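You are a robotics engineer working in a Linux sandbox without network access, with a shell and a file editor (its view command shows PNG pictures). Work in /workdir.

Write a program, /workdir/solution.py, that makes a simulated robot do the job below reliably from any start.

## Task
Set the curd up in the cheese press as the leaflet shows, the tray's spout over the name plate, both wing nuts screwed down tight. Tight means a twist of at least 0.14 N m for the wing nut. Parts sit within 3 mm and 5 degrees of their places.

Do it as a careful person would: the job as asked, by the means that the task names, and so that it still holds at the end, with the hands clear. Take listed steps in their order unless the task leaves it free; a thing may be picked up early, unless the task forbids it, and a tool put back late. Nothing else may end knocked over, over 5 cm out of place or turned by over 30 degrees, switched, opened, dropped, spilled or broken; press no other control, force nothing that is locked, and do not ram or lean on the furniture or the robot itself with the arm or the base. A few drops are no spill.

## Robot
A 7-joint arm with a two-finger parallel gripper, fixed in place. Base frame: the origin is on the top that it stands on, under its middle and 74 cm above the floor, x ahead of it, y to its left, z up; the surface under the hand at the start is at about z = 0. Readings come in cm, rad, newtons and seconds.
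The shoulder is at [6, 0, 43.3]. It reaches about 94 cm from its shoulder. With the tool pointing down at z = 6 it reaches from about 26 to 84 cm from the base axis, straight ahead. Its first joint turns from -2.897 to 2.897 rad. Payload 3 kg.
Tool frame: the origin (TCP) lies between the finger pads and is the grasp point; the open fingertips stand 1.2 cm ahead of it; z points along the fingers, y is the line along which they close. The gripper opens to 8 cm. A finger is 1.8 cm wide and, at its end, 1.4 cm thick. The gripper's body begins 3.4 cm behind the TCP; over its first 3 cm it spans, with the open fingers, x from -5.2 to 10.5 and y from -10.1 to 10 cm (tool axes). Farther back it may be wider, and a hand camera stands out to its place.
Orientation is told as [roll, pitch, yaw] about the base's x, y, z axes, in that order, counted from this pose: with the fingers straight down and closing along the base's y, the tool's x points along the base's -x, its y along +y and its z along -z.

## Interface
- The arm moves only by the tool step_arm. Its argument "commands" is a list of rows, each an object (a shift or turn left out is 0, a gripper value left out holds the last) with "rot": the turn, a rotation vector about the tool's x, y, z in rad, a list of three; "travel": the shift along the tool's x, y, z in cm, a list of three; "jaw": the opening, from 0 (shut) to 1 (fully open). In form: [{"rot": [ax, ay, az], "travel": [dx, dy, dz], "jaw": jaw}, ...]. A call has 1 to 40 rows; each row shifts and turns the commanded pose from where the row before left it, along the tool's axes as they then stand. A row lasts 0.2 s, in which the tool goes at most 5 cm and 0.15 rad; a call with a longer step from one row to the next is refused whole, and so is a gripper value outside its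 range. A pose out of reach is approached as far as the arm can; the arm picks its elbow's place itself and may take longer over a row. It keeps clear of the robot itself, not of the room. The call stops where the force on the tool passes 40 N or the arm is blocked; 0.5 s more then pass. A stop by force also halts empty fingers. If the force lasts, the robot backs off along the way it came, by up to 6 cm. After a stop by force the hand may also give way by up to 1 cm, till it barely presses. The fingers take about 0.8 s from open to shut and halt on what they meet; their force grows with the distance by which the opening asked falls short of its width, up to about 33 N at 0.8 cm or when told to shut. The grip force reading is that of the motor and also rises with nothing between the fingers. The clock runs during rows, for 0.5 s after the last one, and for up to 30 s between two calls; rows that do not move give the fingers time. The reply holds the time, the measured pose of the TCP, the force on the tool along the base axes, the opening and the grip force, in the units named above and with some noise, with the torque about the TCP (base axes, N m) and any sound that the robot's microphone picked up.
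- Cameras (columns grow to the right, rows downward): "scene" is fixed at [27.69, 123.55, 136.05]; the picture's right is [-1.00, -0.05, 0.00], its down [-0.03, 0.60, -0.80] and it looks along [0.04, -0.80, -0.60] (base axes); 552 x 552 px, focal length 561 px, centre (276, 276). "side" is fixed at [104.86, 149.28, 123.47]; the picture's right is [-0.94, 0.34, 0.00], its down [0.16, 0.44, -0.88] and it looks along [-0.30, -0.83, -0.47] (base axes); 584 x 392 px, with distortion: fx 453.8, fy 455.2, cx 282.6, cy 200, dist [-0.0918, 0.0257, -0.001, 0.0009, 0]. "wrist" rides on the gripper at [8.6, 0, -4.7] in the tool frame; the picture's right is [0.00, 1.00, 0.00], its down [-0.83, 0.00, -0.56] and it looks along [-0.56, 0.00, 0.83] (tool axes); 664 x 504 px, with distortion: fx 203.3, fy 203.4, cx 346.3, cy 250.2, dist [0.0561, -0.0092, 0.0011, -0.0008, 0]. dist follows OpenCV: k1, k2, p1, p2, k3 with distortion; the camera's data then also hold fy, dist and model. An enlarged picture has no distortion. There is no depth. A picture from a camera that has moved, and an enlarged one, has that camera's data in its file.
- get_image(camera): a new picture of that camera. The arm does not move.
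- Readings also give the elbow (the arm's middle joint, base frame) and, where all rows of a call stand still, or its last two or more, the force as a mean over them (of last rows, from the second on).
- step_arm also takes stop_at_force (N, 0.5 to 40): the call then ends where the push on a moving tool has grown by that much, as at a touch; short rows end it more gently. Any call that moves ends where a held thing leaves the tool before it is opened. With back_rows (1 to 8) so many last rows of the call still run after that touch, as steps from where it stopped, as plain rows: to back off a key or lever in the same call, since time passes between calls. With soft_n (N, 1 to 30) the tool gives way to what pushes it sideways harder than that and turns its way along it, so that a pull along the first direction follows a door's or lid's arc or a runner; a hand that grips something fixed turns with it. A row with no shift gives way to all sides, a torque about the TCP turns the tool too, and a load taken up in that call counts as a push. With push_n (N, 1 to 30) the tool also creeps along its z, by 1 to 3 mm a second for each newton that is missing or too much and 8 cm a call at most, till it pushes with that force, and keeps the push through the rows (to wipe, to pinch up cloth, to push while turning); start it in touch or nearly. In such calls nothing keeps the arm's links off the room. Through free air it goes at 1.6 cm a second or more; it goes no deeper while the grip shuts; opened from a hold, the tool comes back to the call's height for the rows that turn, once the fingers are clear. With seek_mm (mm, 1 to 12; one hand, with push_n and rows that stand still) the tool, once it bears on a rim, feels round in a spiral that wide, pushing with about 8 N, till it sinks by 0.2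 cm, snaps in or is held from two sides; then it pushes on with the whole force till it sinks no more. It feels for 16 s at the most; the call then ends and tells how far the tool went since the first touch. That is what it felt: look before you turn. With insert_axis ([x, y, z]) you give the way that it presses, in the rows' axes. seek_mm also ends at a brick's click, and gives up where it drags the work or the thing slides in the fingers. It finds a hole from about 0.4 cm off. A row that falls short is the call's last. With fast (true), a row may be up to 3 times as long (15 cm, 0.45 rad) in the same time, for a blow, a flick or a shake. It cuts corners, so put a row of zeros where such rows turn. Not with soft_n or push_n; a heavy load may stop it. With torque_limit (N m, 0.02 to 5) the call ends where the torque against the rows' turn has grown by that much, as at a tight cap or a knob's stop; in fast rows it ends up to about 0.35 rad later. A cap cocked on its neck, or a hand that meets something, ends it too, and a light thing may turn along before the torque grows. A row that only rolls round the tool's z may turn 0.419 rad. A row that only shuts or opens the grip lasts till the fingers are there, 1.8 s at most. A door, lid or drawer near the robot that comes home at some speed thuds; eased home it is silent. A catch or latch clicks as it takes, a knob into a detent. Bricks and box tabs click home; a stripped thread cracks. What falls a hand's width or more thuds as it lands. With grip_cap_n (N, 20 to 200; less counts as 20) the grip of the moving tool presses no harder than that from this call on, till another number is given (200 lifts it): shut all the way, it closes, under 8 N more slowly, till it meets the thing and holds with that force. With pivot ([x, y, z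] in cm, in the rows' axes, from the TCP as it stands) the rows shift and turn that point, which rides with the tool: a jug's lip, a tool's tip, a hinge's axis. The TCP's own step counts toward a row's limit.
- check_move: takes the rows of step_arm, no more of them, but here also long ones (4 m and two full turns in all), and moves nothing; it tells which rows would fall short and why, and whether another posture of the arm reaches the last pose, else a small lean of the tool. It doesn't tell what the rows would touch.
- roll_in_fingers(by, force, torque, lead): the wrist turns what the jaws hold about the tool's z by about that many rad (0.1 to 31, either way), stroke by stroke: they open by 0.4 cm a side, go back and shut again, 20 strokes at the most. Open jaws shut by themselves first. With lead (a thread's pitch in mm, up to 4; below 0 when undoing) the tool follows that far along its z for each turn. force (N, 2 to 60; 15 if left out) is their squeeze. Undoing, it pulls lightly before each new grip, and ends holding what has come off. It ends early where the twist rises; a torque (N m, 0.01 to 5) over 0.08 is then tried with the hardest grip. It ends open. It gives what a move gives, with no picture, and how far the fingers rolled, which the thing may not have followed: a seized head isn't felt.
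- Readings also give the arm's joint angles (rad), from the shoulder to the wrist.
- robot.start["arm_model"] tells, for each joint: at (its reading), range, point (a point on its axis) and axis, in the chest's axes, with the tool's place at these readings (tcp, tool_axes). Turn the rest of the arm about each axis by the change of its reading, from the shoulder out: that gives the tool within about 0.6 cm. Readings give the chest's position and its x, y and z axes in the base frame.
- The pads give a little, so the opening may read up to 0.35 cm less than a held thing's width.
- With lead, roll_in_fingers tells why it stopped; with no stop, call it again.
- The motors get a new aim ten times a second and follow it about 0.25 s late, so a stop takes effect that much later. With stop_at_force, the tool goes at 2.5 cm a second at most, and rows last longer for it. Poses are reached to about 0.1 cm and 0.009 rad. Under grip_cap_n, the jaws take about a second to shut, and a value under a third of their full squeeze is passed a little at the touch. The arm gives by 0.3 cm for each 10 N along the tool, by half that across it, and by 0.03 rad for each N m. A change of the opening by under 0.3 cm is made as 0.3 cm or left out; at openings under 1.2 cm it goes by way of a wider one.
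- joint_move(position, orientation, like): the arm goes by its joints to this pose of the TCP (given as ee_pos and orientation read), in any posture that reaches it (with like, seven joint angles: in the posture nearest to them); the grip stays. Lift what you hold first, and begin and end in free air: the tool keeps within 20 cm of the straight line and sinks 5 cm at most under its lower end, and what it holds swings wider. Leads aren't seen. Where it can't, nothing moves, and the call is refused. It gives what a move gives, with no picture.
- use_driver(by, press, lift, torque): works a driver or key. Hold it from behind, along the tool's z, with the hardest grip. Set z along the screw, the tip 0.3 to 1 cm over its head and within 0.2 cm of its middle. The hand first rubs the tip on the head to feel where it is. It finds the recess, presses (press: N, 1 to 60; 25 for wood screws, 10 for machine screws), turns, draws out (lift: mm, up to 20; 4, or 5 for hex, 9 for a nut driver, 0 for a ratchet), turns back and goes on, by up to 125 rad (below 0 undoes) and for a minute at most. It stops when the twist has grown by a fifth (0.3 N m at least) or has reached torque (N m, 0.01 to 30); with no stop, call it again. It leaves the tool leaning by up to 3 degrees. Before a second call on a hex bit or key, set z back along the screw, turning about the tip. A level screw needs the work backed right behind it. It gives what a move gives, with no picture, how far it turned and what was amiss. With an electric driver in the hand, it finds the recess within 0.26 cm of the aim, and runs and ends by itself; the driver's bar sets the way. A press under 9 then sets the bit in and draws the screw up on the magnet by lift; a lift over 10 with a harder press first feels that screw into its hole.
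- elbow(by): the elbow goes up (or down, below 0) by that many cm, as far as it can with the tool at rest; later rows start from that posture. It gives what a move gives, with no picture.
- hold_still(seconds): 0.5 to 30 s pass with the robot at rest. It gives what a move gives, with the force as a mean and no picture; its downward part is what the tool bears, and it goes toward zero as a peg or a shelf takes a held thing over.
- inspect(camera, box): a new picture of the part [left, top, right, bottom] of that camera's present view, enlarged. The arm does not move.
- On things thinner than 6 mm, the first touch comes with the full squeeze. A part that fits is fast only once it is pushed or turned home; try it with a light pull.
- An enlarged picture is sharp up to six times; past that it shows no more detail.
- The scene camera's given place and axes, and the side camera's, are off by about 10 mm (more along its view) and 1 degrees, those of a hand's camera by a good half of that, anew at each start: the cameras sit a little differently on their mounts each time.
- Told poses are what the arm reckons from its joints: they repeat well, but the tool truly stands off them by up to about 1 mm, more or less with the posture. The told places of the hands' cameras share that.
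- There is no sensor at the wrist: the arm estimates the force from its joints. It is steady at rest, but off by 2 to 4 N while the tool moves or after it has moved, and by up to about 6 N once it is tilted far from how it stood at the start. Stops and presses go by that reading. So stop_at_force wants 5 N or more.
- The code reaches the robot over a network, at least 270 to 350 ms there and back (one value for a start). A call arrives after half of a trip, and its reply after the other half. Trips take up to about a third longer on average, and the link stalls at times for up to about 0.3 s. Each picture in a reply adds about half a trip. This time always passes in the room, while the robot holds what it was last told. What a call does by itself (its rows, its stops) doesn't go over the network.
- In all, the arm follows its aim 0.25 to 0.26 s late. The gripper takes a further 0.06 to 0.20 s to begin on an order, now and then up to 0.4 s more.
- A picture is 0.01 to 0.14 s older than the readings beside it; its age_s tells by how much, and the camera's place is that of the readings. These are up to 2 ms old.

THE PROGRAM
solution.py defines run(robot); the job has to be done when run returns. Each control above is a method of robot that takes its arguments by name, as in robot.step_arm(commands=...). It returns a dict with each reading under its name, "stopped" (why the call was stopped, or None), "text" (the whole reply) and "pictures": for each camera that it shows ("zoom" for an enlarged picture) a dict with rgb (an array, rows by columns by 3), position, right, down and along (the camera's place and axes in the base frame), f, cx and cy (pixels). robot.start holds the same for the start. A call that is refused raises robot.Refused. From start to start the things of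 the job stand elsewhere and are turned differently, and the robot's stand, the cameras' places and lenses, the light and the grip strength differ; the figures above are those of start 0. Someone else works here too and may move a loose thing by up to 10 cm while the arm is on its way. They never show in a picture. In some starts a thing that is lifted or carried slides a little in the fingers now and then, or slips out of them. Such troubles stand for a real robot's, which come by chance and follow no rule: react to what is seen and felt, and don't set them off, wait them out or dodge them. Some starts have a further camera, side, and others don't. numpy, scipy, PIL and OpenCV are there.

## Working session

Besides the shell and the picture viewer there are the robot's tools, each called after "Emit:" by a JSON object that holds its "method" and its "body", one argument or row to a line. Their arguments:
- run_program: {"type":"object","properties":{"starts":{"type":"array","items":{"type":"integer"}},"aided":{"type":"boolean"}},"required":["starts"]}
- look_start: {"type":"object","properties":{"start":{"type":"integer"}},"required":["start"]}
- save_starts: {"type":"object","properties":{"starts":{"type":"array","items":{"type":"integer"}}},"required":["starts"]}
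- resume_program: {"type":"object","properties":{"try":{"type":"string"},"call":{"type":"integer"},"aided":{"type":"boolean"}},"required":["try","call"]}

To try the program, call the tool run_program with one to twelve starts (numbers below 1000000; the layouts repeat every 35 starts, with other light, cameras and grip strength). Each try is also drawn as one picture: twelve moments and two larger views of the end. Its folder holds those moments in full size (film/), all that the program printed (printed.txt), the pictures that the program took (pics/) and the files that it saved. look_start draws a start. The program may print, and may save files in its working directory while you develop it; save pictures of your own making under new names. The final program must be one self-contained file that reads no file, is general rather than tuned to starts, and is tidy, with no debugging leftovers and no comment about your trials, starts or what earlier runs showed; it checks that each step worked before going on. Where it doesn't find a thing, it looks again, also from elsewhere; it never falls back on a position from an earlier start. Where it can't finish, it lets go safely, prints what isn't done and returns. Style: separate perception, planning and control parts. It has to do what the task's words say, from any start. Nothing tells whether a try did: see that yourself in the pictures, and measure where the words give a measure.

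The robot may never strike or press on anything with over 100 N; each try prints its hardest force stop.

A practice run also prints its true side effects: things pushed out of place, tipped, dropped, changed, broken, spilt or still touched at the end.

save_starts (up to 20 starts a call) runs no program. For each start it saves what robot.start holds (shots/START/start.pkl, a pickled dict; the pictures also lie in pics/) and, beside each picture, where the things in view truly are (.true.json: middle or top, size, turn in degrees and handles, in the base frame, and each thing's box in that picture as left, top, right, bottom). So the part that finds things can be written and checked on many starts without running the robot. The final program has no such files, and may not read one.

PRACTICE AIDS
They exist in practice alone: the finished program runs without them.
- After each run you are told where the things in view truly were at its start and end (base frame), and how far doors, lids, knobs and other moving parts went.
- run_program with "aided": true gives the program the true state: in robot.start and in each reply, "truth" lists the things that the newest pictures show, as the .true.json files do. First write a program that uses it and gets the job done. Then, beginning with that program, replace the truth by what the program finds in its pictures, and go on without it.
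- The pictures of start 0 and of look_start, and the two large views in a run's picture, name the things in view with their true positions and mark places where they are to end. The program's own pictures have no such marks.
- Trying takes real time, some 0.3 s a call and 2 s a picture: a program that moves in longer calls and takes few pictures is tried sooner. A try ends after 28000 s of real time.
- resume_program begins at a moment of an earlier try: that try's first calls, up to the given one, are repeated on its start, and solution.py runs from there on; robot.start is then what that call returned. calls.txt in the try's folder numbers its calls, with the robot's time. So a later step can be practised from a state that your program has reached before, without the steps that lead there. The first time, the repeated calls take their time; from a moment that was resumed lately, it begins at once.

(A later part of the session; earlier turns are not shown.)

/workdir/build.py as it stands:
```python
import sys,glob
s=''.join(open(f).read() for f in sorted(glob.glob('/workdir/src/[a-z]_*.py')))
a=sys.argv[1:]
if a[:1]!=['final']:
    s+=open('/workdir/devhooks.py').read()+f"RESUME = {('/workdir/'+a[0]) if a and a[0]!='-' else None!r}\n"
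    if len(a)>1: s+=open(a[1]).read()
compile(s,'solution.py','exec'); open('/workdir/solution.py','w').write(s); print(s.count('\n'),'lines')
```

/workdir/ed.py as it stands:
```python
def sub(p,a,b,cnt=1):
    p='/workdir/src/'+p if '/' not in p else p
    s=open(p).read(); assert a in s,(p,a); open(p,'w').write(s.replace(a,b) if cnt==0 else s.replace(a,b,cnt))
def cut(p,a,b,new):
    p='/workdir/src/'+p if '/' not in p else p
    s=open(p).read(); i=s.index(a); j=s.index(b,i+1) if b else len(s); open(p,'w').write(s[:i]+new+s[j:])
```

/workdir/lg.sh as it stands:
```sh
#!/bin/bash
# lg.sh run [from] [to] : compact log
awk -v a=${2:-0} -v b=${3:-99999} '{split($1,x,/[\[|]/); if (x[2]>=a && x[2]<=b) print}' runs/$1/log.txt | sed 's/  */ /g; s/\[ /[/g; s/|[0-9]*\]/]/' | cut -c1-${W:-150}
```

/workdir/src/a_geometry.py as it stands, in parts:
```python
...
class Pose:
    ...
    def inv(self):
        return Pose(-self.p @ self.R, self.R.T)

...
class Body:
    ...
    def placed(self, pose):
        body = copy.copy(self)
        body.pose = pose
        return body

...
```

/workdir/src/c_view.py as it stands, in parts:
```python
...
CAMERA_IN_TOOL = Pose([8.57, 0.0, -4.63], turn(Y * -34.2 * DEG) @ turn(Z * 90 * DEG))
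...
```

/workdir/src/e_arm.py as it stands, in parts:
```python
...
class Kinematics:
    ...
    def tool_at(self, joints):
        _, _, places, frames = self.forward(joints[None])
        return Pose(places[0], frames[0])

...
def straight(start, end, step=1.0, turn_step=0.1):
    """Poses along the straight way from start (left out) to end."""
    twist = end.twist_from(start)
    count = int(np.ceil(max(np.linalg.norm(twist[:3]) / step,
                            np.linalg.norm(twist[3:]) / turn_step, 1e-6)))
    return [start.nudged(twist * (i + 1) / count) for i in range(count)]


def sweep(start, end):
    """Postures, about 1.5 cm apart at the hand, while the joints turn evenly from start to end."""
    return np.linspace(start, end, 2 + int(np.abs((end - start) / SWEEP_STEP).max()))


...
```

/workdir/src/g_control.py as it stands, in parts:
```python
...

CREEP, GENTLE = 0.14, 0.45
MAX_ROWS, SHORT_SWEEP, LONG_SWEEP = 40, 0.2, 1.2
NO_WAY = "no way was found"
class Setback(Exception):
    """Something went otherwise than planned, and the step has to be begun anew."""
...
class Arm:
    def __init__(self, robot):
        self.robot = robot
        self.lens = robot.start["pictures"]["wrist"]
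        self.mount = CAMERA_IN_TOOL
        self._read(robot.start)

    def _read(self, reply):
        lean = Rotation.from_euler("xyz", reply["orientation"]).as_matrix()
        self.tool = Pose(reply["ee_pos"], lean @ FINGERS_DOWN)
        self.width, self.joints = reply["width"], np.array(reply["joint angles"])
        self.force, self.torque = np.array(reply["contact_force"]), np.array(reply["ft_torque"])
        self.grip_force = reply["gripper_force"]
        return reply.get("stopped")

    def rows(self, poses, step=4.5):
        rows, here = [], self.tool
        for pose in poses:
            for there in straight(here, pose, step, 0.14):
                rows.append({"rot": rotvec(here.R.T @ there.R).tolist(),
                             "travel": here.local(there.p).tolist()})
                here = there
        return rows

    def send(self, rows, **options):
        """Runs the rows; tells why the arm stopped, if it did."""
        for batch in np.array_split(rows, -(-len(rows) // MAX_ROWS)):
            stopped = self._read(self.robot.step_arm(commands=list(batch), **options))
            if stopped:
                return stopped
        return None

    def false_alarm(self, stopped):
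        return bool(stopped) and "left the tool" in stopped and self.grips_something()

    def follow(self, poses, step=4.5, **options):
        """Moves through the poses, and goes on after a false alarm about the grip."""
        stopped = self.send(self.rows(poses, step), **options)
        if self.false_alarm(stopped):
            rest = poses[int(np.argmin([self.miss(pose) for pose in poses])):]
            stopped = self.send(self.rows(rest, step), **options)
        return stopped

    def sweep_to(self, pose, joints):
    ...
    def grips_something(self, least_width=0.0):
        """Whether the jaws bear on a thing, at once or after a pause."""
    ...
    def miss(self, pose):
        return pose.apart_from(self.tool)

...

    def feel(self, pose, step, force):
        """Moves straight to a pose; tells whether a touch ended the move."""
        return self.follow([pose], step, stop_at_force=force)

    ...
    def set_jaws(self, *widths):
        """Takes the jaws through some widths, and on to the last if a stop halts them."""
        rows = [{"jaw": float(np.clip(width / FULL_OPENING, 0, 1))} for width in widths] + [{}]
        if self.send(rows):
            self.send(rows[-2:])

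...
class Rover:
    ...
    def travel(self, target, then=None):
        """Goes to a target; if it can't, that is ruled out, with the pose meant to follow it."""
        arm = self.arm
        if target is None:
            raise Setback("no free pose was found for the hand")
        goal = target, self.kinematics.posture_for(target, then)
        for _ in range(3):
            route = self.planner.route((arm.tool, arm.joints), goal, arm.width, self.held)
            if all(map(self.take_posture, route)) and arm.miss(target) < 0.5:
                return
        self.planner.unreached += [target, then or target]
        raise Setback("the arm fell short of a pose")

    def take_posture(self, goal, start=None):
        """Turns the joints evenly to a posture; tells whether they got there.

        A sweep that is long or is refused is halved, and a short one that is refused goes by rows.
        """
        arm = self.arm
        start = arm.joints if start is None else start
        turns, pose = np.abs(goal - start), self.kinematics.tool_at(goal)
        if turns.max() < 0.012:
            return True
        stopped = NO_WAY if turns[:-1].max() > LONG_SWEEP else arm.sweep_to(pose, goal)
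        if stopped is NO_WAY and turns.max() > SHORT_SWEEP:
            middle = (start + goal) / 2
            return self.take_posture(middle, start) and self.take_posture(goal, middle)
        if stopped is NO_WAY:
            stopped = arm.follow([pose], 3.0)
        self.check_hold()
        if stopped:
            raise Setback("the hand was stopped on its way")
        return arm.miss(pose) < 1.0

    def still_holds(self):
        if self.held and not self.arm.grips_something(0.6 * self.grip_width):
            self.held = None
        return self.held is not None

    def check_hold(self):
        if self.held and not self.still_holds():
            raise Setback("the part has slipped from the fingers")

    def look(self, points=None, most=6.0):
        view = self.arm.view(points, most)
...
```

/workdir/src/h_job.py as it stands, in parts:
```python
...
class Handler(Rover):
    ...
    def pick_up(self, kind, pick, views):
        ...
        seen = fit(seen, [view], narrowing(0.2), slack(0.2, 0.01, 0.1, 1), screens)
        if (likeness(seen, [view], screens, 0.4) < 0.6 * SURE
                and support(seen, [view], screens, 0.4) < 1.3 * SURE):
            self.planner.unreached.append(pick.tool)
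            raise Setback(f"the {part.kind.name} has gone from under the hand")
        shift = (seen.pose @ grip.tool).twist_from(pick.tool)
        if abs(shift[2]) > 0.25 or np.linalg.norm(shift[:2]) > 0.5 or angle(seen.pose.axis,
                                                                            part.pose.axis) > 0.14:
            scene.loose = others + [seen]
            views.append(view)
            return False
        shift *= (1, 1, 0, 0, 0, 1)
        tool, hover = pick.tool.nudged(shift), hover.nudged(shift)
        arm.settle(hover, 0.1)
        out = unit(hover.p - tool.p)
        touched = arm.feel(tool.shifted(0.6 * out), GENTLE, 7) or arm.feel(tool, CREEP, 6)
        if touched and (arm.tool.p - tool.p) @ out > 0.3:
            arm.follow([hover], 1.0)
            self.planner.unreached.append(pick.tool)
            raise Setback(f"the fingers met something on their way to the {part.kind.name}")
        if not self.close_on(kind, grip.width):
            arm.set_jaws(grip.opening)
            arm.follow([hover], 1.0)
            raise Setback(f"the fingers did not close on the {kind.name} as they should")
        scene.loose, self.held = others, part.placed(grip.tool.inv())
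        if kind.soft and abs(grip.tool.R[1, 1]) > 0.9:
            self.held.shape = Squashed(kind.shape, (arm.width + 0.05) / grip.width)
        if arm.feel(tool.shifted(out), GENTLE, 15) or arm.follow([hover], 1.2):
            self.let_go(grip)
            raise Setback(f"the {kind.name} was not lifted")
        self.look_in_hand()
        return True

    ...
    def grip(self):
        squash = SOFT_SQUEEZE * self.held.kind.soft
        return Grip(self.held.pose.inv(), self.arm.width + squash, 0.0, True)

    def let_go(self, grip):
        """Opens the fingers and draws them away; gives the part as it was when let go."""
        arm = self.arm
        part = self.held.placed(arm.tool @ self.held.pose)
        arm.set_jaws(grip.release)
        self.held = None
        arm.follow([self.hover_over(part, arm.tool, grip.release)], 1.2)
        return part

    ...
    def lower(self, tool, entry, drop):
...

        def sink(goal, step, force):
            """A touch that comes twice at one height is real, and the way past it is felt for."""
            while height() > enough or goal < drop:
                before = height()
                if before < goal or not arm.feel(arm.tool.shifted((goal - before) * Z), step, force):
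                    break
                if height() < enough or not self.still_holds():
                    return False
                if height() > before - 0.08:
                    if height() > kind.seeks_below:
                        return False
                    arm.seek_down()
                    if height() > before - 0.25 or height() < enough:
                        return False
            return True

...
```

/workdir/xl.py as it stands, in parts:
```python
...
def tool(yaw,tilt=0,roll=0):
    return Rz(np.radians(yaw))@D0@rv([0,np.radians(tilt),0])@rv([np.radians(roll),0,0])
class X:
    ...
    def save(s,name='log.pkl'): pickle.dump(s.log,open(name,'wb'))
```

```bash
cd /workdir && cat > x_e.py <<'EOF'
from ed import sub, cut
f='src/g_control.py'
sub(f,'CREEP, GENTLE = 0.14, 0.45\n','''# Paces, in cm a row.
CREEP, GENTLE, CAREFUL, BRISK = 0.14, 0.45, 0.75, 4.5
''')
sub(f,'''        self.mount = CAMERA_IN_TOOL
        self._read(robot.start)''','''        self.mount, self.careful = CAMERA_IN_TOOL, False
        self._read(robot.start)''')
sub(f,'''    def rows(self, poses, step=4.5):
        rows, here = [], self.tool
        for pose in poses:
            for there in straight(here, pose, step, 0.14):''','''    def rows(self, poses, pace):
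        rows, here = [], self.tool
        limits = (min(pace, CAREFUL), 0.07) if self.careful else (pace, 0.14)
        for pose in poses:
            for there in straight(here, pose, *limits):''')
sub(f,'''    def follow(self, poses, step=4.5, **options):
        """Moves through the poses, and goes on after a false alarm about the grip."""
        stopped = self.send(self.rows(poses, step), **options)
        if self.false_alarm(stopped):
            rest = poses[int(np.argmin([self.miss(pose) for pose in poses])):]
            stopped = self.send(self.rows(rest, step), **options)
        return stopped
''','''    def follow(self, poses, pace=BRISK, **options):
        """Moves through the poses, and goes on after a false alarm about the grip."""
        stopped = self.send(self.rows(poses, pace), **options)
        if self.false_alarm(stopped):
            rest = poses[int(np.argmin([self.miss(pose) for pose in poses])):]
            stopped = self.send(self.rows(rest, pace), **options)
        return stopped
''')
sub(f,'''    def feel(self, pose, step, force):
        """Moves straight to a pose; tells whether a touch ended the move."""
        return self.follow([pose], step, stop_at_force=force)''','''    def feel(self, pose, pace, force):
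        """Moves straight to a pose; tells whether a touch ended the move."""
        return self.follow([pose], pace, stop_at_force=force)''')
sub(f,'''        for _ in range(3):
            route = self.planner.route((arm.tool, arm.joints), goal, arm.width, self.held)
            if all(map(self.take_posture, route)) and arm.miss(target) < 0.5:
                return
''','''        for slowly in (arm.careful, False, False):
            route = self.planner.route((arm.tool, arm.joints), goal, arm.width, self.held)
            done = self.glide(route) if slowly else all(map(self.take_posture, route))
            if done and arm.miss(target) < 0.5:
                return
''')
sub(f,'''    def take_posture(self, goal, start=None):''','''    def glide(self, route):
        """Takes the hand along a route by rows, which shake a lightly held part less."""
        postures = [self.arm.joints, *route]
        poses = [self.kinematics.tool_at(joints) for ends in zip(postures, route)
                 for joints in sweep(*ends)[1:]]
        return self.arrived(poses[-1], self.arm.follow(poses))

    def take_posture(self, goal, start=None):''')
sub(f,'''            stopped = arm.follow([pose], 3.0)
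        self.check_hold()
        if stopped:
            raise Setback("the hand was stopped on its way")
        return arm.miss(pose) < 1.0

    def still_holds(self):
        if self.held and not self.arm.grips_something(0.6 * self.grip_width):
            self.held = None
''','''            stopped = arm.follow([pose], 3.0)
        return self.arrived(pose, stopped)

    def arrived(self, pose, stopped):
        self.check_hold()
        if stopped:
            raise Setback("the hand was stopped on its way")
        return self.arm.miss(pose) < 1.0

    def note_held(self, part):
        self.held, self.arm.careful = part, bool(part and part.kind.soft)

    def still_holds(self):
        if self.held and not self.arm.grips_something(0.6 * self.grip_width):
            self.note_held(None)
''')
f='src/h_job.py'
sub(f,'''        scene.loose, self.held = others, part.placed(grip.tool.inv())
''','''        scene.loose = others
        self.note_held(part.placed(grip.tool.inv()))
''')
sub(f,'''        arm.set_jaws(grip.release)
        self.held = None
''','''        arm.set_jaws(grip.release)
        self.note_held(None)
''')
sub(f,'def sink(goal, step, force):','def sink(goal, pace, force):')
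sub(f,'(goal - before) * Z), step, force)','(goal - before) * Z), pace, force)')
EOF
python3 x_e.py && python3 build.py && OMP_NUM_THREADS=1 python3 mock.py runs/010_start6/survey_41.pkl 6; tail -5 /tmp/mock/log.txt; grep -c . /tmp/mock/log.txt; grep -h "Setback\|STEP" /tmp/mock/log.txt | head -20
```

```text
2980 lines
[606|741]      STOP torque [34.0, 50.05, 19.5] [0, 0, 0]
[607|741]    stroke -1 z 17.53 True left 0 T/w/gf 0.0/5.2/0 0.8999999999999999/1.95/15
[611|744]   nut -1 z 17.53 d [ 0. -0.  0.] dyaw 0 sup 0.80 q [ 2.3   1.51 -1.47  2.02  1.56  1.46  2.05]
[613|745] The press is set up, and both wing nuts are tight.
[616|746] END cpu 35
130
[0|0] STEP tray 0  cpu 1
[27|28] STEP curd 0  cpu 4
[57|80] STEP mould 0  cpu 6
[86|115] STEP follower 0  cpu 8
[117|147] STEP block 0  cpu 11
[146|181] STEP crossbar 0  cpu 13
[176|215] STEP spring -1  cpu 15
[205|245] STEP spring 1  cpu 17
[237|282] STEP washer -1  cpu 20
[265|314] STEP washer 1  cpu 21
[300|354] STEP wing nut -1  cpu 24
[433|510] STEP wing nut 1  cpu 30
[566|669] STEP wing nut 1 tight cpu 34
[589|705] STEP wing nut -1 tight cpu 35
```

```bash
cd /workdir && for r in runs/038_start*; do echo == $r; grep -E -B3 "Setback" $r/log.txt | grep -E "Setback|STOP|close|plan" | sed 's/  */ /g; s/\[ /[/g' | cut -c1-170; done
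```

```text
== runs/038_start100
[131|231] plan seat=True 0.1+1.1 tilt 16>0 lean 0 grip [0. 0. 2.5] w 1.6 cpu 2
[143|253] STOP the held thing left the tool [13.98, 69.36, 14.86] [1.4, 0.5, -0.5]
[145|258] Setback with the follower: the part has slipped from the fingers
[379|679] plan seat=True 0.5+0.2 tilt 0>0 lean 0 grip [0. 0. 0.7] w 2.4 cpu 0
[392|702] STOP row 3: F [35.12, 19.37, 2.69] [1.8, -2.5, 0.3]
[394|705] Setback with the washer: the washer was not lifted
== runs/038_start101
[99|181] plan seat=True 0.1+0.2 tilt 0>0 lean 0 grip [0. 0. 5.3] w 7.4 cpu 0
[104|190] Setback with the mould: the mould has gone from under the hand
[531|935] Setback with the wing nut: the arm fell short of a pose
== runs/038_start102
[206|358] plan seat=True 2.9+0.2 tilt 24>10 lean 0 grip [-1.34 0. 1.69] w 2.4 cpu 1
[212|370] Setback with the crossbar: the crossbar has gone from under the hand
[477|839] Setback with the wing nut: the arm fell short of a pose
[600|1083] plan seat=False 3.1+0.1 tilt 45>45 lean 90 grip [-1.42 0.74 1.05] w 2.1 cpu 2
[608|1102] close False 2.084047306328572 1.36 34.2
[610|1106] Setback with the wing nut: the fingers did not close on the wing nut as they should
== runs/038_start103
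[29|63] plan seat=True 0.5+0.6 tilt 10>10 lean 0 grip [4.86 3.3 2.04] w 0.3 cpu 3
[34|73] Setback with the tray: the tray has gone from under the hand
[376|666] plan seat=True 0.6+0.5 tilt 0>0 lean 0 grip [0. 0. 0.7] w 2.4 cpu 0
[386|685] STOP row 3: F [40.71, -8.87, 2.64] [-1.5, -0.1, 0.2]
[388|688] Setback with the washer: the washer was not lifted
== runs/038_start104
[30|61] plan seat=True 0.5+0.6 tilt 10>10 lean 0 grip [-4.86 3.3 2.04] w 0.3 cpu 2
[51|101] Setback with the tray: the seat is not seen where it was
[126|247] STOP the held thing left the tool [70.55, 29.48, 24.62] [0.3, -1.9, 1.4]
[128|252] Setback with the curd: the part has slipped from the fingers
[387|715] plan seat=True 0.4+0.2 tilt 28>30 lean 0 grip [0.15 0. 2.16] w 1.6 cpu 1
[401|742] STOP the held thing left the tool [63.06, 14.48, 14.17] [-1.2, -1.5, 0.7]
[403|746] Setback with the spring: the part has slipped from the fingers
== runs/038_start70
[265|485] plan seat=True 0.1+0.2 tilt 0>0 lean 0 grip [0. 0. 2.2] w 1.6 cpu 0
[269|494] Setback with the spring: the spring has gone from under the hand
== runs/038_start96
[371|662] plan seat=False 4.2+0.7 tilt 45>45 lean 90 grip [-0.29 0.5 0.48] w 3.9 cpu 2
[381|682] STOP row 5: F [48.01, 13.59, 2.78] [-0.3, 0.8, 2.0]
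[382|684] close False 3.8855654233051133 1.5 42.8
[384|688] Setback with the wing nut: the fingers did not close on the wing nut as they should
== runs/038_start97
[508|894] Setback with the wing nut: the wing nut is not where it was noted
[545|968] Setback with the wing nut: the wing nut is not where it was noted
[578|1032] Setback with the wing nut: the wing nut is not where it was noted
[632|1136] Setback with the wing nut: the arm fell short of a pose
[638|1143] Setback with the wing nut: the arm fell short of a pose
[680|1224] plan seat=False 2.4+1.0 tilt 25>47 lean 18 grip [0.21 0.7 1.32] w 4.1 cpu 4
[688|1244] close False 4.124395867542417 0.28 45.0
[690|1248] Setback with the wing nut: the fingers did not close on the wing nut as they should
== runs/038_start98
[93|169] plan seat=True 0.1+0.2 tilt 0>0 lean 0 grip [0. 0. 5.3] w 7.4 cpu 0
[103|189] STOP row 3: the held thing left the tool [18.51, 54.03, 10.84] [0.0, 0.0, 0.9]
[106|195] Setback with the mould: the mould was not lifted
[229|406] plan seat=True 0.6+0.2 tilt 0>0 lean 0 grip [0. 0. 1.7] w 2.4 cpu 0
[238|423] STOP row 3: the force on the tool passed its limit at 40 N (the readings are from after the sto [16.21, 39.89, 3.53] [-0.8, -1.8, 1.6]
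[240|426] Setback with the crossbar: the crossbar was not lifted
[563|992] Setback with the wing nut: the arm fell short of a pose
[569|996] Setback with the wing nut: the arm fell short of a pose
[575|1001] Setback with the wing nut: the arm fell short of a pose
[581|1006] Setback with the wing nut: the arm fell short of a pose
[587|1011] Setback with the wing nut: the arm fell short of a pose
[593|1015] Setback with the wing nut: the arm fell short of a pose
[599|1020] Setback with the wing nut: the arm fell short of a pose
[605|1025] Setback with the wing nut: the arm fell short of a pose
[611|1030] Setback with the wing nut: the arm fell short of a pose
== runs/038_start99
[543|958] Setback with the wing nut: the arm fell short of a pose
```

```bash
cd /workdir && W=170 ./lg.sh 038_start98 225 262; sed -n '232,240p' runs/038_start98/calls.txt | cut -c1-260; echo; W=170 ./lg.sh 038_start100 376 394;  sed -n '386,394p' runs/038_start100/calls.txt | cut -c1-260; grep -h "40 N" runs/038_start100/log.txt | cut -c1-200
```

```text
[225] seat check block: 0.83 off [0.09 -0.13 -0.04] tilt 0.3 ok
[225] STEP crossbar 0 cpu 55
[229] exam crossbar at [-3.38 -17.78 1.95] axis [-0. -0. 1.] [0.64, 0.63]
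[229] plan seat=True 0.6+0.2 tilt 0>0 lean 0 grip [0. 0. 1.7] w 2.4 cpu 0
[238] STOP row 3: the force on the tool passed its limit at 40 N (the readings are from after the sto [16.21, 39.89, 3.53] [-0.8, -1.8, 1.6]
[240] Setback with the crossbar: the crossbar was not lifted
[246] press [34. 36.46 -0.1 ] -90.1 0.71
[258] SURVEY ['cro[-3. -18.]', 'spr[19. 12.]', 'spr[5. 13.]', 'was[17. 1.]', 'was[24. 1.]', 'win[26. -4.]', 'win[26. -9.]']
[262] exam crossbar at [-3.34 -17.78 1.84] axis [0.04 -0.03 1. ] [0.59, 0.73]
[262] plan seat=True 1.0+0.2 tilt 3>0 lean 0 grip [0. 0. 1.7] w 2.4 cpu 1
232 414.8 s joint_move
233 415.2 s check_move
234 415.5 s inspect
235 418.4 s step_arm
236 420.1 s step_arm
237 421.7 s step_arm
238 423.1 s step_arm
239 424.4 s step_arm
240 426.0 s step_arm

[379] exam washer at [16.89 0.98 2.21] axis [0. 0. 1.] [0.8, 0.48]
[379] plan seat=True 0.5+0.2 tilt 0>0 lean 0 grip [0. 0. 0.7] w 2.4 cpu 0
[392] STOP row 3: F [35.12, 19.37, 2.69] [1.8, -2.5, 0.3]
[394] Setback with the washer: the washer was not lifted
386 692.5 s check_move
387 692.8 s inspect
388 694.3 s step_arm
389 696.8 s step_arm
390 698.6 s step_arm
391 700.0 s step_arm
392 701.5 s step_arm
393 703.0 s step_arm
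394 704.7 s step_arm
[612|1092]      STOP row 6: the force on the tool passed its limit at 40 N (the readings are from after the sto [34.19, 28.0, 19.91] [-0.2, -0.6, -1.4]
```

```bash
cd /workdir && W=230 ./lg.sh 038_start97 495 760; ls runs/038_start97 | grep -E "ov_0(5|6)" | tr '\n' ' '
```

```text
[497] nut -1 z 17.59 d [0.01 0.02 -0.02] dyaw -1 sup 0.85 q [0.46 0.5 0.65 2.2 -0.54 0.6 -2.25]
[499] STEP wing nut 1 cpu 85
[508] Setback with the wing nut: the wing nut is not where it was noted
[516] press [29.03 41.59 -0.04] -90.09 0.64
[520] seat check wing nut: 0.03 off [0.03 -0.05 0.03] tilt 0.7 ok
[533] SURVEY ['win[10. 22.]']
[545] Setback with the wing nut: the wing nut is not where it was noted
[553] press [28.99 41.6 -0.05] -90.09 0.64
[557] seat check wing nut: 0.03 off [-0.03 -0.05 -0.05] tilt 1.1 ok
[570] SURVEY ['win[8. 21.]']
[578] Setback with the wing nut: the wing nut is not where it was noted
[584] press [29.03 41.56 -0.08] -90.16 0.6
[588] seat check wing nut: 0.04 off [0.04 0.05 -0.01] tilt 1.1 ok
[604] SURVEY ['win[35. -7.]']
[610] exam wing nut at [35. -6.65 1.01] axis [-0.27 0.96 0. ] [0.6, 0.69]
[610] plan seat=False 5.1+0.4 tilt 29>29 lean 90 grip [0.72 1.29 1.06] w 3.5 cpu 1
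[614] UNLIKE [-1.28 0.36 1.18 3.04 0.02 0.33 -2.9 ] [-1.15 0.28 1.18 3.03 0.37 0.35 -3.14] [26.81, 7.67, 13.81]
[615] UNLIKE [-0.83 0.52 0.63 3.05 -0.09 0.09 -2.94] [-0.91 0.56 0.55 3.02 -0.58 0.12 -2.6 ] [23.8, 6.57, 8.83]
[625] hand 0.58 d [-0.01 -0.05 -0.02] rot [1.2 -0.3 -1. ] w 3.25
[627] REFUSED joint_move it found no way there; nothing moved [24.4 16.2 23.3]
[628] REROUTE at [24.05 7.23 9.72] [-1. 0.55 0.66 3.04 -0.44 0.14 -2.66] to [16.63 64.49 6.67] [1.33 1.13 0.01 1.22 0.31 1.24 -3.17] miss 57.8
[629] REFUSED joint_move it found no way there; nothing moved [24.4 16. 23.4]
[630] REROUTE at [24.06 7.22 9.71] [-1. 0.55 0.66 3.04 -0.44 0.14 -2.66] to [16.63 64.49 6.67] [1.33 1.13 0.01 1.22 0.31 1.24 -3.17] miss 57.8
[631] REFUSED joint_move it found no way there; nothing moved [24.4 16. 23.4]
[632] Setback with the wing nut: the arm fell short of a pose
[633] REFUSED joint_move it found no way there; nothing moved [25.1 16.2 24.1]
[634] REROUTE at [24.06 7.22 9.71] [-1. 0.55 0.66 3.04 -0.44 0.14 -2.66] to [23.19 66.55 6.71] [1.2 1.16 0.01 1.18 0.49 1.14 -2.89] miss 59.4
[635] REFUSED joint_move it found no way there; nothing moved [25.1 16.2 24.1]
[636] REROUTE at [24.06 7.22 9.71] [-1. 0.55 0.66 3.04 -0.44 0.14 -2.66] to [23.19 66.55 6.71] [1.2 1.16 0.01 1.18 0.49 1.14 -2.89] miss 59.4
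[637] REFUSED joint_move it found no way there; nothing moved [25.1 16.2 24.1]
[638] Setback with the wing nut: the arm fell short of a pose
[639] REFUSED joint_move it found no way there; nothing moved [25.1 16.2 24.1]
[640] REROUTE at [24.06 7.22 9.71] [-1. 0.55 0.66 3.04 -0.44 0.14 -2.66] to [17.19 64.55 6.71] [1.28 1.03 0.02 1.43 0.55 1. -2.91] miss 57.8
[649] hand 0.44 d [0.21 0.06 0.19] rot [0.5 11.2 -0.2] w 3.22
[659] press [29. 41.56 -0.07] -90.05 0.66
[663] seat check wing nut: 0.03 off [-0.07 -0.01 0.03] tilt 0.8 ok
[676] SURVEY ['win[-23. -12.]']
[680] exam wing nut at [-23.3 -11.75 2.07] axis [-0.97 0.25 0. ] [0.85, 0.64]
[680] plan seat=False 2.4+1.0 tilt 25>47 lean 18 grip [0.21 0.7 1.32] w 4.1 cpu 4
[688] close False 4.124395867542417 0.28 45.0
[690] Setback with the wing nut: the fingers did not close on the wing nut as they should
[697] press [29.01 41.55 -0.09] -90.02 0.61
[701] seat check wing nut: 0.03 off [0.08 0.02 0. ] tilt 1.0 ok
[717] SURVEY ['win[-20. -13.]']
[721] exam wing nut at [-20.33 -12.46 2.32] axis [-0. 0. 1.] [0.68, 0.82]
[721] plan seat=True 0.9+0.2 tilt 0>0 lean 0 grip [0. 0. 1.4] w 1.6 cpu 0
[732] hand 0.78 d [0.06 -0.01 0.01] rot [-0.5 -0. -0.5] w 1.61
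[737] hand 0.79 d [-0. 0. 0.] rot [0. -0.1 -0.1] w 1.61
[737] seat shift [0. -0.06 0. ]
[742] STOP row 7: F [29.02, 33.02, 19.62] [-0.1, 1.1, -0.5]
[742] lower True [0.02 -0.03 0.2 ] drop 0.0 F [-0.1 1.1 -0.5]
[744] STOP row 4: F [29.06, 32.97, 19.58] [-1.4, 0.8, -0.6]
[744] thread True -0.04 [-1.4 0.8 -0.6] [0.01 -0.14 -0.04]
[753] nut 1 z 18.12 d [0.03 -0.02 -0.05] dyaw -1 sup 0.85 q [0.76 0.09 0.2 2.72 -0.05 0.34 -2.58]
ov_0508_0_notfound.jpg ov_0520_1_seated.jpg ov_0545_2_notfound.jpg ov_0557_3_seated.jpg ov_0578_4_notfound.jpg ov_0588_5_seated.jpg ov_0610_6_exam.jpg ov_0625_7_hand.jpg ov_0649_8_hand.jpg ov_0663_9_seated.jpg ov_0680_0_exam.jpg 
```

```bash
cd /workdir && W=200 ./lg.sh 038_start100 590 640; grep SURVEY runs/038_start97/log.txt | head -1; python3 - <<'EOF'
from PIL import Image
import glob
fs=[f'runs/038_start97/{n}' for n in ('ov_0508_0_notfound.jpg','ov_0545_2_notfound.jpg','ov_0578_4_notfound.jpg','ov_0610_6_exam.jpg')]
ims=[Image.open(f).resize((500,380)) for f in fs]
M=Image.new('RGB',(1000,760))
for k,i in enumerate(ims): M.paste(i,((k%2)*500,(k//2)*380))
M.save('/tmp/m.png')
EOF
```

```text
[590] exam wing nut at [30.13 9.92 2.23] axis [0. 0. 1.] [0.75, 0.72]
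[590] plan seat=True 0.8+0.2 tilt 0>0 lean 0 grip [0. 0. 1.4] w 1.6 cpu 0
[601] hand 0.78 d [-0.04 0.02 0.13] rot [0.1 0.4 0. ] w 1.6
[606] hand 0.70 d [-0.02 0. 0. ] rot [0.1 -0.6 0.2] w 1.6
[606] seat shift [0.11 -0.01 0. ]
[612] STOP row 6: the force on the tool passed its limit at 40 N (the readings are from after the sto [34.19, 28.0, 19.91] [-0.2, -0.6, -1.4]
[612] lower True [-0.01 -0.01 0.27] drop 0.0 F [-0.2 -0.6 -1.4]
[614] STOP row 5: F [34.08, 27.93, 19.7] [0.0, -0.5, 0.1]
[614] thread True -0.21 [0. -0.5 0.1] [0.32 0.25 0.09]
[623] nut 1 z 18.16 d [0.02 -0.01 -0.02] dyaw 25 sup 0.85 q [0.53 0.07 0.24 2.73 -0.04 0.34 -2.6 ]
[21|30] SURVEY ['tra[-21.   3.]', 'cur[-34.   6.]', 'mou[-15. -16.]', 'fol[-35. -16.]', 'blo[31. 11.]', 'cro[  1. -12.]', 'spr[20.  9.]', 'spr[11. 16.]', 'was[24.  1.]', 'was[17.  1.]', 'win[26. -8.]', 'win[23. 32.]']
```

View /tmp/m.png

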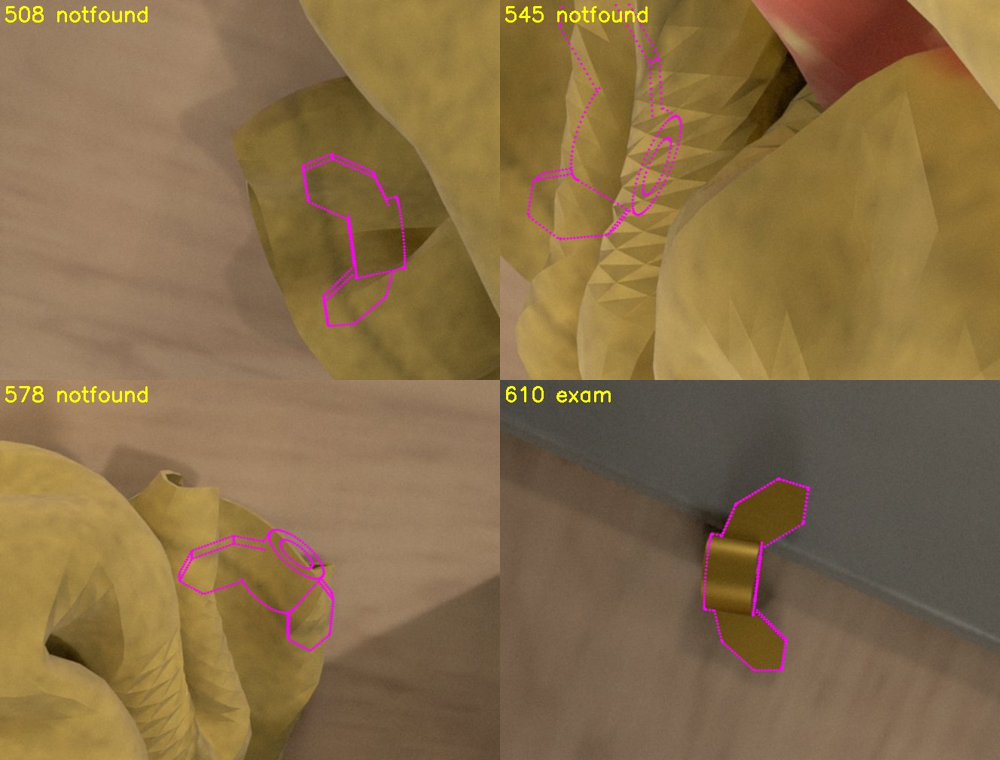

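```bash
cd /workdir && cat src/d_search.py
```

```text
# ======================================================================================
# Perception: finding things
# ======================================================================================

SLIDE, DIRECTIONS = 12, 8
SURE = 0.4


def grain(shape):
    """The step, in cm, by which a shape's outline is slid over a picture."""
    return float(np.clip(0.07 * shape.reach, 0.12, 0.5))


def edge_maps(patch):
    """How clearly each cell of a patch shows an edge across each of several directions."""
    gx, gy = (cv2.Sobel(patch, -1, 1 - k, k) / 4 for k in (0, 1))
    xx, xy, yy = ((a * b).sum(-1) for a, b in ((gx, gx), (gx, gy), (gy, gy)))
    a = (np.arange(DIRECTIONS, dtype=np.float32) * np.pi / DIRECTIONS)[:, None, None]
    across = np.sqrt(np.abs(xx * np.cos(a) ** 2 + xy * np.sin(2 * a) + yy * np.sin(a) ** 2))
    pure = np.maximum(across - 1.3 * np.roll(across, DIRECTIONS // 2, axis=0), 0)
    return np.array([cv2.GaussianBlur(p / (p + 0.08), (0, 0), 0.6) for p in pure])


def slide_outline(view, shape, rotations, middle, colours=None):
    """Slides a shape in each rotation over the picture round middle.

    Gives each rotation's best score, and the pixel at which the shape's middle then lies.
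    """
    step = grain(shape) * view.pixels_per_cm(middle)
    half = int(2 * shape.reach / grain(shape)) + SLIDE
    size, centre = 2 * half + 1, view.project(middle)
    grid = centre + step * (np.dstack(np.meshgrid(np.arange(size), np.arange(size))) - half)
    body = Body(shape, Pose(middle - shape.middle))
    maps = edge_maps(view.strips(body, grid, 0.55 * step)) * view.inside(grid)
    slides = np.array(list(itertools.product(range(-SLIDE, SLIDE + 1), repeat=2)))

    def cells(points):
        pixels = view.project((points - shape.middle) @ rotations.transpose(0, 2, 1) + middle)
        index = np.clip(np.round((pixels - centre) / step), SLIDE - half, half - SLIDE) + half
        return pixels, (index @ (1, size)).astype(np.int32)

    every = max(1, (len(shape.points) + len(shape.walls)) // 130)
    points, tangents, seen = shape.edges((view.eye.p - middle) @ rotations + shape.middle, every)
    pixels, index = cells(points)
    ahead = cells(points + 0.01 * tangents)[0] - pixels
    direction = np.round(np.arctan2(ahead[..., 0], -ahead[..., 1]) / np.pi * DIRECTIONS)
    index += (direction % DIRECTIONS).astype(np.int32) * size ** 2
    shifts = (slides @ (1, size)).astype(np.int32)
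    scores = np.array([maps.take(i[s, None] + shifts).mean(0) for i, s in zip(index, seen)])
    if colours:
        patch = view.tint(colours, grid)
        scores *= [0.3 + patch.take(i[:, None] + shifts).mean(0) for i in cells(shape.filling)[1]]
    return scores.max(1), centre + step * slides[scores.argmax(1)]


def peaks(image, radius, least):
    """The pixels (column, row) that top an image within radius, highest first."""
    size = 2 * int(radius) + 1
    tops = (image > least) & (image >= cv2.dilate(image, np.ones((size, size))))
    rows, columns = np.nonzero(tops)
    return np.c_[columns, rows][np.argsort(-image[rows, columns])]


def best(finds):
    """The first in rank of some (score, body) pairs."""
    return max(finds, key=lambda find: find[0], default=(0.0, None))


def refit(body, views, spans, leeway, screens=(), least_shown=0.7):
    """The best of several fits, one from each span, as (support, body)."""
    bodies = [fit(body, views, narrowing(span), leeway, screens) for span in spans]
    return best((support(b, views, screens, least_shown), b) for b in bodies)


def camera_mount(views, reach):
    """(support, pose): where the camera truly sits on the hand, from a view of each open finger.

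    It is sought up to reach from where the views have it, and further along its line of sight.
    """
    tool, eye = views[0].tool, views[0].eye
    both = list(dict.fromkeys(views))

    def from_start(shift):
        H, b = np.eye(3) * 1e-3, np.zeros(3)
        for side, view in zip(SIDES, views):
            finger = open_fingers_shape([side])
            middle = tool(finger.middle)
            ray = view.ray(slide_outline(view, finger, tool.R[None], middle + shift)[1][0])
            across = np.eye(3) - np.outer(ray, ray)
            H, b = H + across, b + across @ (eye.p - middle)
        fingers = Body(open_fingers_shape(SIDES), tool.shifted(np.linalg.solve(H, b)))
        fingers = fit(fingers, both, [0.2, 0.12, 0.07, 0.04, 0.025, 0.02], slack(1, 1, 1, 1))
        return support(fingers, both), fingers.pose.inv() @ eye

    for view in views:
        view.screens = []
    return best(from_start(eye.R @ shift * reach)
                for shift in itertools.product((-1, 0, 1), (-1, 0, 1), (-1.5, 0, 1.5)))


def press_candidates(view):
    """Places where something green and large enough for the bed may lie on the table."""
    logs = view.logs(1.5)
    green = np.minimum(logs[..., 1] - logs[..., 0], logs[..., 1] - logs[..., 2] + 0.05) > 0.1
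    grid = np.dstack(np.meshgrid(*[np.arange(-110.0, 111)] * 2, [BED_TOP]))
    top = sample(green.astype(np.float32), view.project(grid))
    top *= view.shows(grid.reshape(-1, 3)).reshape(top.shape)
    score = cv2.GaussianBlur(top, (0, 0), 4.5) - cv2.GaussianBlur(top, (0, 0), 13)
    places = [grid[row, column] for column, row in peaks(score, 8, 0.2)]
    return [p for p in places if np.linalg.norm(p[:2]) < 90]


def press_near(view, place, screens=()):
    """(support, body) for the press near a place, whichever way round it stands."""
    middle, rotations = np.r_[place[:2], PRESS.middle[2]], yaws(45, np.pi)
    scores, pixels = slide_outline(view, PRESS, rotations, middle)
    starts = [Pose(view.on_level(pixels[k], middle[2]) - PRESS.middle, rotations[k])
              for k in np.argsort(-scores)[:2]]
    return best(refit(Body(PRESS, pose), [view], (1.2, 0.7), slack(2, 0.05, 0.1, 5), screens)
                for pose in starts)


def press_again(press, views, screens):
    """(support, body) for the press, sought all round its last pose if that fits badly."""
    leeway = slack(1, 0.05, 0.1, 3)
    found = refit(press, views, (0.8, 0.4, 0.15), leeway, screens, 0.4)
    for reach in (2.0, 1.0, 0.5):
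        if found[0] < 1.5 * SURE:
            starts = [found[1].placed(found[1].pose.shifted(reach * R[0])) for R in yaws(8)]
            found = best([found] + [refit(start, views, (0.6 * reach,), leeway, screens, 0.4)
                                    for start in starts])
    return found


def name_plate_sides(press, view):
    """How yellow the strip is along each long side of the bed, the -y side first."""
    strip = np.mgrid[-2.5:2.6:0.25, 6.4:7.0:0.05, 1.8:3.4:0.2].reshape(3, -1).T
    shares = []
    for side in SIDES:
        points = press.pose(strip * (1, side, 1))
        shares.append(view.tint(YELLOW, view.project(points)[None]).mean()
                      * view.shows(points, [press]).mean())
    return np.array(shares)


def find_leaflets(board, overview, views):
    """The leaflet that faces the board from a long side, in a list; empty if none is seen."""
    u, v = np.mgrid[-19:20:5.4, 0.06:1:0.17].reshape(2, -1)
    face = np.c_[u, 9.6 * v, 26.5 * v]
    beside = np.vstack([face[:6] - 4 * X, face[-6:] + 4 * X, face[::6] * X - 2 * Y])
    feet = np.mgrid[-50:51:1.5, 14:36:1.5, 0:1].reshape(3, -1).T
    paper = cv2.GaussianBlur(overview.tint(PAPER, overview.grid(1)), (0, 0), 2)
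    guesses = []
    for side, askew in itertools.product(yaws(2), range(-12, 13, 4)):
        places = board.pose(feet @ side.T)
        R = board.pose.R @ side @ turn(Z * askew * DEG)
        inner, outer = (sample(paper, overview.project(places[:, None] + p @ R.T)).mean(1)
                        for p in (face, beside))
        k = np.argmax(inner - outer)
        guesses.append((inner[k] - outer[k], Pose(places[k], R)))
    guesses.sort(key=lambda guess: -guess[0])
    score, leaflet = best(refit(Body(LEAFLET, pose), [overview, *views], (3.0,),
                                slack(3, 0.1, 0.3, 5)) for _, pose in guesses[:4])
    return [leaflet] if max(score, guesses[0][0]) > 0.3 else []


def cloth_heights(relief, views, screens):
    """A generous mound wherever the views agree on a broad patch of yellow or green."""
    every = 4
    cells = np.moveaxis(np.indices(np.array(relief.heights.shape) // every), 0, -1) * every
    places = relief.places(cells + every / 2, 1.5)
    seen, coloured = np.zeros((2, *places.shape[:2]))
    for view in views:
        shown = view.shows(places.reshape(-1, 3), screens).reshape(seen.shape)
        seen += shown
        coloured += shown * (view.tint(YELLOW + GREEN, view.project(places)) > 0.15)
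    patch = (coloured > 0.7 * seen).astype(np.uint8)
    for operation, size in ((cv2.MORPH_CLOSE, 3), (cv2.MORPH_OPEN, 17), (cv2.MORPH_DILATE, 3)):
        disc = cv2.getStructuringElement(cv2.MORPH_ELLIPSE, (size, size))
        patch = cv2.morphologyEx(patch, operation, disc)
    inward = cv2.distanceTransform(patch, cv2.DIST_L2, 3) * every * relief.CELL
    return cv2.resize(np.minimum(2.0 * inward, 11), relief.heights.shape[::-1])


def circle_votes(view, kind, pixels, cell):
    """How clearly the circles of a kind show round each of a grid of pixels."""
    step = np.linalg.norm(np.median(np.diff(pixels, axis=0), axis=(0, 1)))
    maps = edge_maps(view.strips(Part(kind, Pose()), pixels, 0.5 * step))
    votes = 1.0
    for radius in kind.circles:
        ring = 0.0
        for k in range(2 * DIRECTIONS):
            a = k * np.pi / DIRECTIONS
            shift = np.round(radius / cell * np.array([np.sin(a), np.cos(a)])).astype(int)
            ring += np.roll(maps[k % DIRECTIONS], -shift, (0, 1)) / (2 * DIRECTIONS)
        votes = votes * ring
    return votes ** (1 / len(kind.circles))


def sightings(kind, view, scene):
    """(strength, place) for the spots in a view that look most like a part of this kind."""
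    size = min(kind.shape.reach, 1.5 if kind is CROSSBAR_KIND else 3.0)
    cell = max(0.13, max(kind.circles) / 16 if kind.circles else size / 7)
    rim = view.on_level(np.array([(0, 0), (0, 1), (1, 0), (1, 1)]) * view.size, 2.0)[:, :2]
    low, high = view.eye.p[:2] + np.clip([rim.min(0), rim.max(0)] - view.eye.p[:2], -50, 50)
    pixels = view.project(np.dstack(np.meshgrid(np.arange(low[0], high[0], cell),
                                                np.arange(low[1], high[1], cell), [2.0])))
    tint = view.tint(kind.colours, pixels) * view.inside(pixels)
    inner, outer = (cv2.GaussianBlur(tint, (0, 0), share * size / cell) for share in (0.5, 1.3))
    strength = inner - outer
    if kind.circles:
        strength = circle_votes(view, kind, pixels, cell) * np.minimum(3 * inner, 1)
    found = []
    for column, row in peaks(strength.astype(np.float32), size / cell, 0.04)[:25]:
        pixel = pixels[row, column]
        place = scene.ground.landing(view.eye.p, view.ray(pixel), min(kind.shape.middle[2], 1.0))
        if scene.may_hold_part(place) and view.shows(place[None], scene.fixtures)[0]:
            level = scene.ground.under(place) + kind.shape.middle[2]
            found.append((strength[row, column], view.on_level(pixel, level)))
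    return found[:4]


def likeness(part, views, screens, least_shown=0.7, give=0.0):
    """How well the views bear out both the edges and the colour of a part."""
    tints = [0.0]
    for view in views:
        points = part.pose(part.shape.filling)
        points = points[view.shows(points, screens)]
        if len(points) > 5:
            tints.append(view.tint(part.kind.colours, view.project(points)[None]).mean())
    rise = abs(part.pose.axis[2]) if part.kind.reversible else part.pose.axis[2]
    return (support(part, views, screens, least_shown, give) * min(1.0, 0.2 + 2.5 * max(tints))
            * (0.75 if rise < np.cos(part.kind.usual_lean * DEG) else 1.0))


def resting(kind, rotation, view, pixel, middle, ground):
    """The part, turned so, that lies on the ground near middle and shows at a pixel."""
    corners = (kind.shape.corners - kind.shape.middle) @ rotation.T
    for _ in range(2):
        level = (ground.under(middle + 0.85 * corners) - corners[:, 2]).max()
        middle = view.on_level(pixel, np.clip(level, middle[2] - 1.5, middle[2] + 1.5))
    return Part(kind, Pose(middle - rotation @ kind.shape.middle, rotation))


def laid_flat(part, ground):
    """The part set exactly upright or on its side on level ground, if it nearly lies so."""
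    axis = part.pose.axis
    flat = unit(axis * (1, 1, 0)) if abs(axis[2]) < 0.5 else np.sign(axis[2]) * Z
    if angle(axis, flat) > 16 * DEG:
        return None
    part = part.turned(swing(axis, flat))
    low = part.corners[part.corners[:, 2] < part.corners[:, 2].min() + 0.3]
    levels = ground.under(low.mean(0) + 0.5 * (low - low.mean(0)))
    sink = part.corners[:, 2].min() - levels.max()
    if abs(sink) > 0.7 or np.mean(levels > levels.max() - 0.2) < 0.45:
        return None
    return part.placed(part.pose.shifted(-sink * Z))


def sharpened(part, views, ground, screens, span):
    """(likeness, part) after a fit; lying flat is taken where it fits about as well."""
    part = fit(part, views, narrowing(span), slack(1, 0.3, 10, 10), screens)
    score, flat = likeness(part, views, screens), laid_flat(part, ground)
    if flat:
        tilt = 0.1 if abs(flat.pose.axis[2]) > 0.5 else 1.0
        flat = fit(flat, views, narrowing(0.6 * span), slack(1, 0.02, tilt, 10), screens)
        flat_score = likeness(flat, views, screens, give=0.15 * (len(views) > 1))
        if flat_score > 0.9 * score:
            return max(score, flat_score), flat
    return score, part


def by_its_spout(tray, views, screens):
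    """(support, tray), turned by quarters till its spout lies where the views show one."""
    turned = [tray.placed(tray.pose @ Pose(R=R)) for R in yaws(4)]
    return best((support(Body(SPOUT, t.pose), views, screens, give=0.12), t) for t in turned)


def locate(kind, place, views, ground, screens, thorough=False):
    """(likeness, part) for the part of this kind that fits best near a place."""
    def margin(view):
        return min(*view.project(place), *view.size - view.project(place))

    def fits_from(view, middle):
        scores, pixels = slide_outline(view, kind.shape, kind.attitudes, middle, kind.colours)
        level = kind.attitudes[:, 2, 2] > 0.999
        return fits([resting(kind, kind.attitudes[k], view, pixels[k], middle, ground)
                     for k in {*np.argsort(-scores)[:3], np.argmax(scores * level)}])

    def fits(starts):
        return [sharpened(part, views, ground, screens, 2 * grain(kind.shape)) for part in starts]

    views = sorted((v for v in views if v.shows(place[None], screens)[0]), key=margin)[:-3:-1]
    found = fits_from(views[0], place) if views else []
    score, part = best(found)
    if score < 0.5 * SURE:
        return score, part
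    if thorough or score < 1.4 * SURE:
        found += fits_from(views[-1], part.middle)
        part = best(found)[1]
    if kind is TRAY_KIND:
        return best(fits([by_its_spout(part, views, screens)[1]]))
    if thorough:
        found += fits(part.turned(turn(R[0] * 10 * DEG)) for R in yaws(4))
    return best(found)


def find_parts(kind, count, views, scene, taken):
    """Up to count parts of a kind, the likeliest first, away from the bodies taken."""
    def apart(place, bodies):
        return all(body.distance(place) > 0.3 and np.linalg.norm(body.middle - place) > 1.5
                   for body in bodies)

    spots = sorted((spot for view in views for spot in sightings(kind, view, scene)),
                   key=lambda spot: -spot[0])
    found, tried = [], []
    for _, place in spots:
        sure = [part for score, part in found if score > 1.3 * SURE]
        if len(sure) >= count or len(tried) > count + 7:
            break
        if apart(place, taken + sure) and all(np.linalg.norm((place - p)[:2]) > 5 * grain(kind.shape)
                                              for p in tried):
            tried.append(place)
            score, part = locate(kind, place, views, scene.ground, scene.screens)
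            if score > 0.6 * SURE and scene.may_hold_part(part.middle):
                piled = any(np.linalg.norm((part.middle - body.middle)[:2]) < 0.5 * body.shape.reach
                            for body in taken if body.shape is not CROSSBAR)
                found.append((score * scene.trust_in(part) * (0.5 if piled else 1), part))
    parts = []
    for _, part in sorted(found, key=lambda find: -find[0]):
        if apart(part.middle, taken + parts):
            parts.append(part)
    return parts[:count]


def in_hand(expected, view):
    """(support, part) for a held part, which may have slid or swung between the pads.

    One picture does not tell how far off a coil is, so only a plain change counts for it.
    """
    axes, pads, coil = view.tool.R, view.tool(PAD_MIDDLE), expected.shape.coil
    leeway = (slack_along(axes, (0.001, 0.001, 0.1), (0.05, 4, 0.05)) if coil
              else slack_along(axes, (0.15, 0.04, 0.1), (1.5, 4, 1.5)))

    def from_start(drop, swung, span):
        pose = Pose(pads - drop * Z, turn(axes[:, 1] * swung * DEG)) @ expected.pose.shifted(-pads)
        part = fit(expected.placed(pose), [view], narrowing(span), leeway, about=pads)
        return support(part, [view], least_shown=0.3), part

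    score, part = best(from_start(0, 0, span) for span in (0.35, 0.15))
    if score < 0.6:
        drops = np.arange(0, max(1.3, expected.shape.middle[2]) + 0.1, 0.43)
        other = best(from_start(drop, swung, 0.4)
                     for drop in drops for swung in (0, -12, 12, -28, 28))
        if other[0] > 1.15 * score:
            score, part = other
    if coil and np.linalg.norm(part.corners - expected.corners, axis=1).max() < 0.25:
        return score, expected
    return score, part


class Scene:
    """What is known to stand where. Seated parts are kept in the press's axes."""

    def __init__(self, press):
        self.press, self.board = press, Body(BOARD, press.pose)
        self.stand, self.leaflets = Body(ROBOT_STAND, Pose()), []
        self.cloth = Relief(press.pose)
        self.loose, self.seated, self.false_leads = [], {}, []
        self.update()

    def update(self):
        """Builds the reliefs anew: of what parts may lie on, and of that with the leaflet."""
        self.ground = Relief(self.board.pose).with_bodies([self.board, self.press, *self.stack])
        self.standing = self.ground.with_bodies(self.leaflets)

    @property
    def stack(self):
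        return [Part(step.kind, self.press.pose @ pose) for step, pose in self.seated.items()]

    @property
    def fixtures(self):
        return [self.stand, *self.leaflets]

    @property
    def screens(self):
        return [self.press, *self.fixtures, *self.stack]

    def others(self, part):
        """The loose parts but for the one that lies where this part does."""
        return [p for p in self.loose
                if p.kind is not part.kind or np.linalg.norm(p.middle - part.middle) > 1.5]

    def everything(self):
        return self.standing.with_bodies([self.stand, *self.loose], self.cloth.heights)

    def may_hold_part(self, place):
        return bool((np.abs(self.board.pose.local(place)[:2]) < (56, 42)).all() and place[2] < 20
                    and self.standing.under(place) < self.ground.under(place) + 2
                    and self.cloth.under(place) < 5)

    def trust_in(self, part):
        """Halved for each time that a closer look found no such part there."""
        return 0.5 ** sum(lead.kind is part.kind and np.linalg.norm(lead.middle - part.middle) < 2
                          for lead in self.false_leads)

    def note_seated(self, step, part):
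        pose = Pose(part.pose.p, swing(part.pose.axis, Z) @ part.pose.R)
        self.seated[step] = self.press.pose.inv() @ pose
        if step.kind is not NUT_KIND:
            self.seated[step].p[2] = step.kind.seat
        self.loose = self.others(part)
        self.update()

    def note_surroundings(self, overview, views):
        if views:
            self.board = refit(self.board, views, (1.0, 0.3), slack(0.5, 0.02, 0.05, 1))[1]
        self.leaflets = find_leaflets(self.board, overview, views) or self.leaflets
        self.cloth = Relief(self.board.pose)
        self.cloth.heights[:] = cloth_heights(self.cloth, [overview, *views], self.screens)
        self.update()

    def note_loose_parts(self, views):
        wanted = collections.Counter(s.kind for s in LEAFLET_STEPS if s not in self.seated)
        self.loose = []
        for kind, count in wanted.items():
            self.loose += find_parts(kind, count, views, self, self.loose + self.stack)
```

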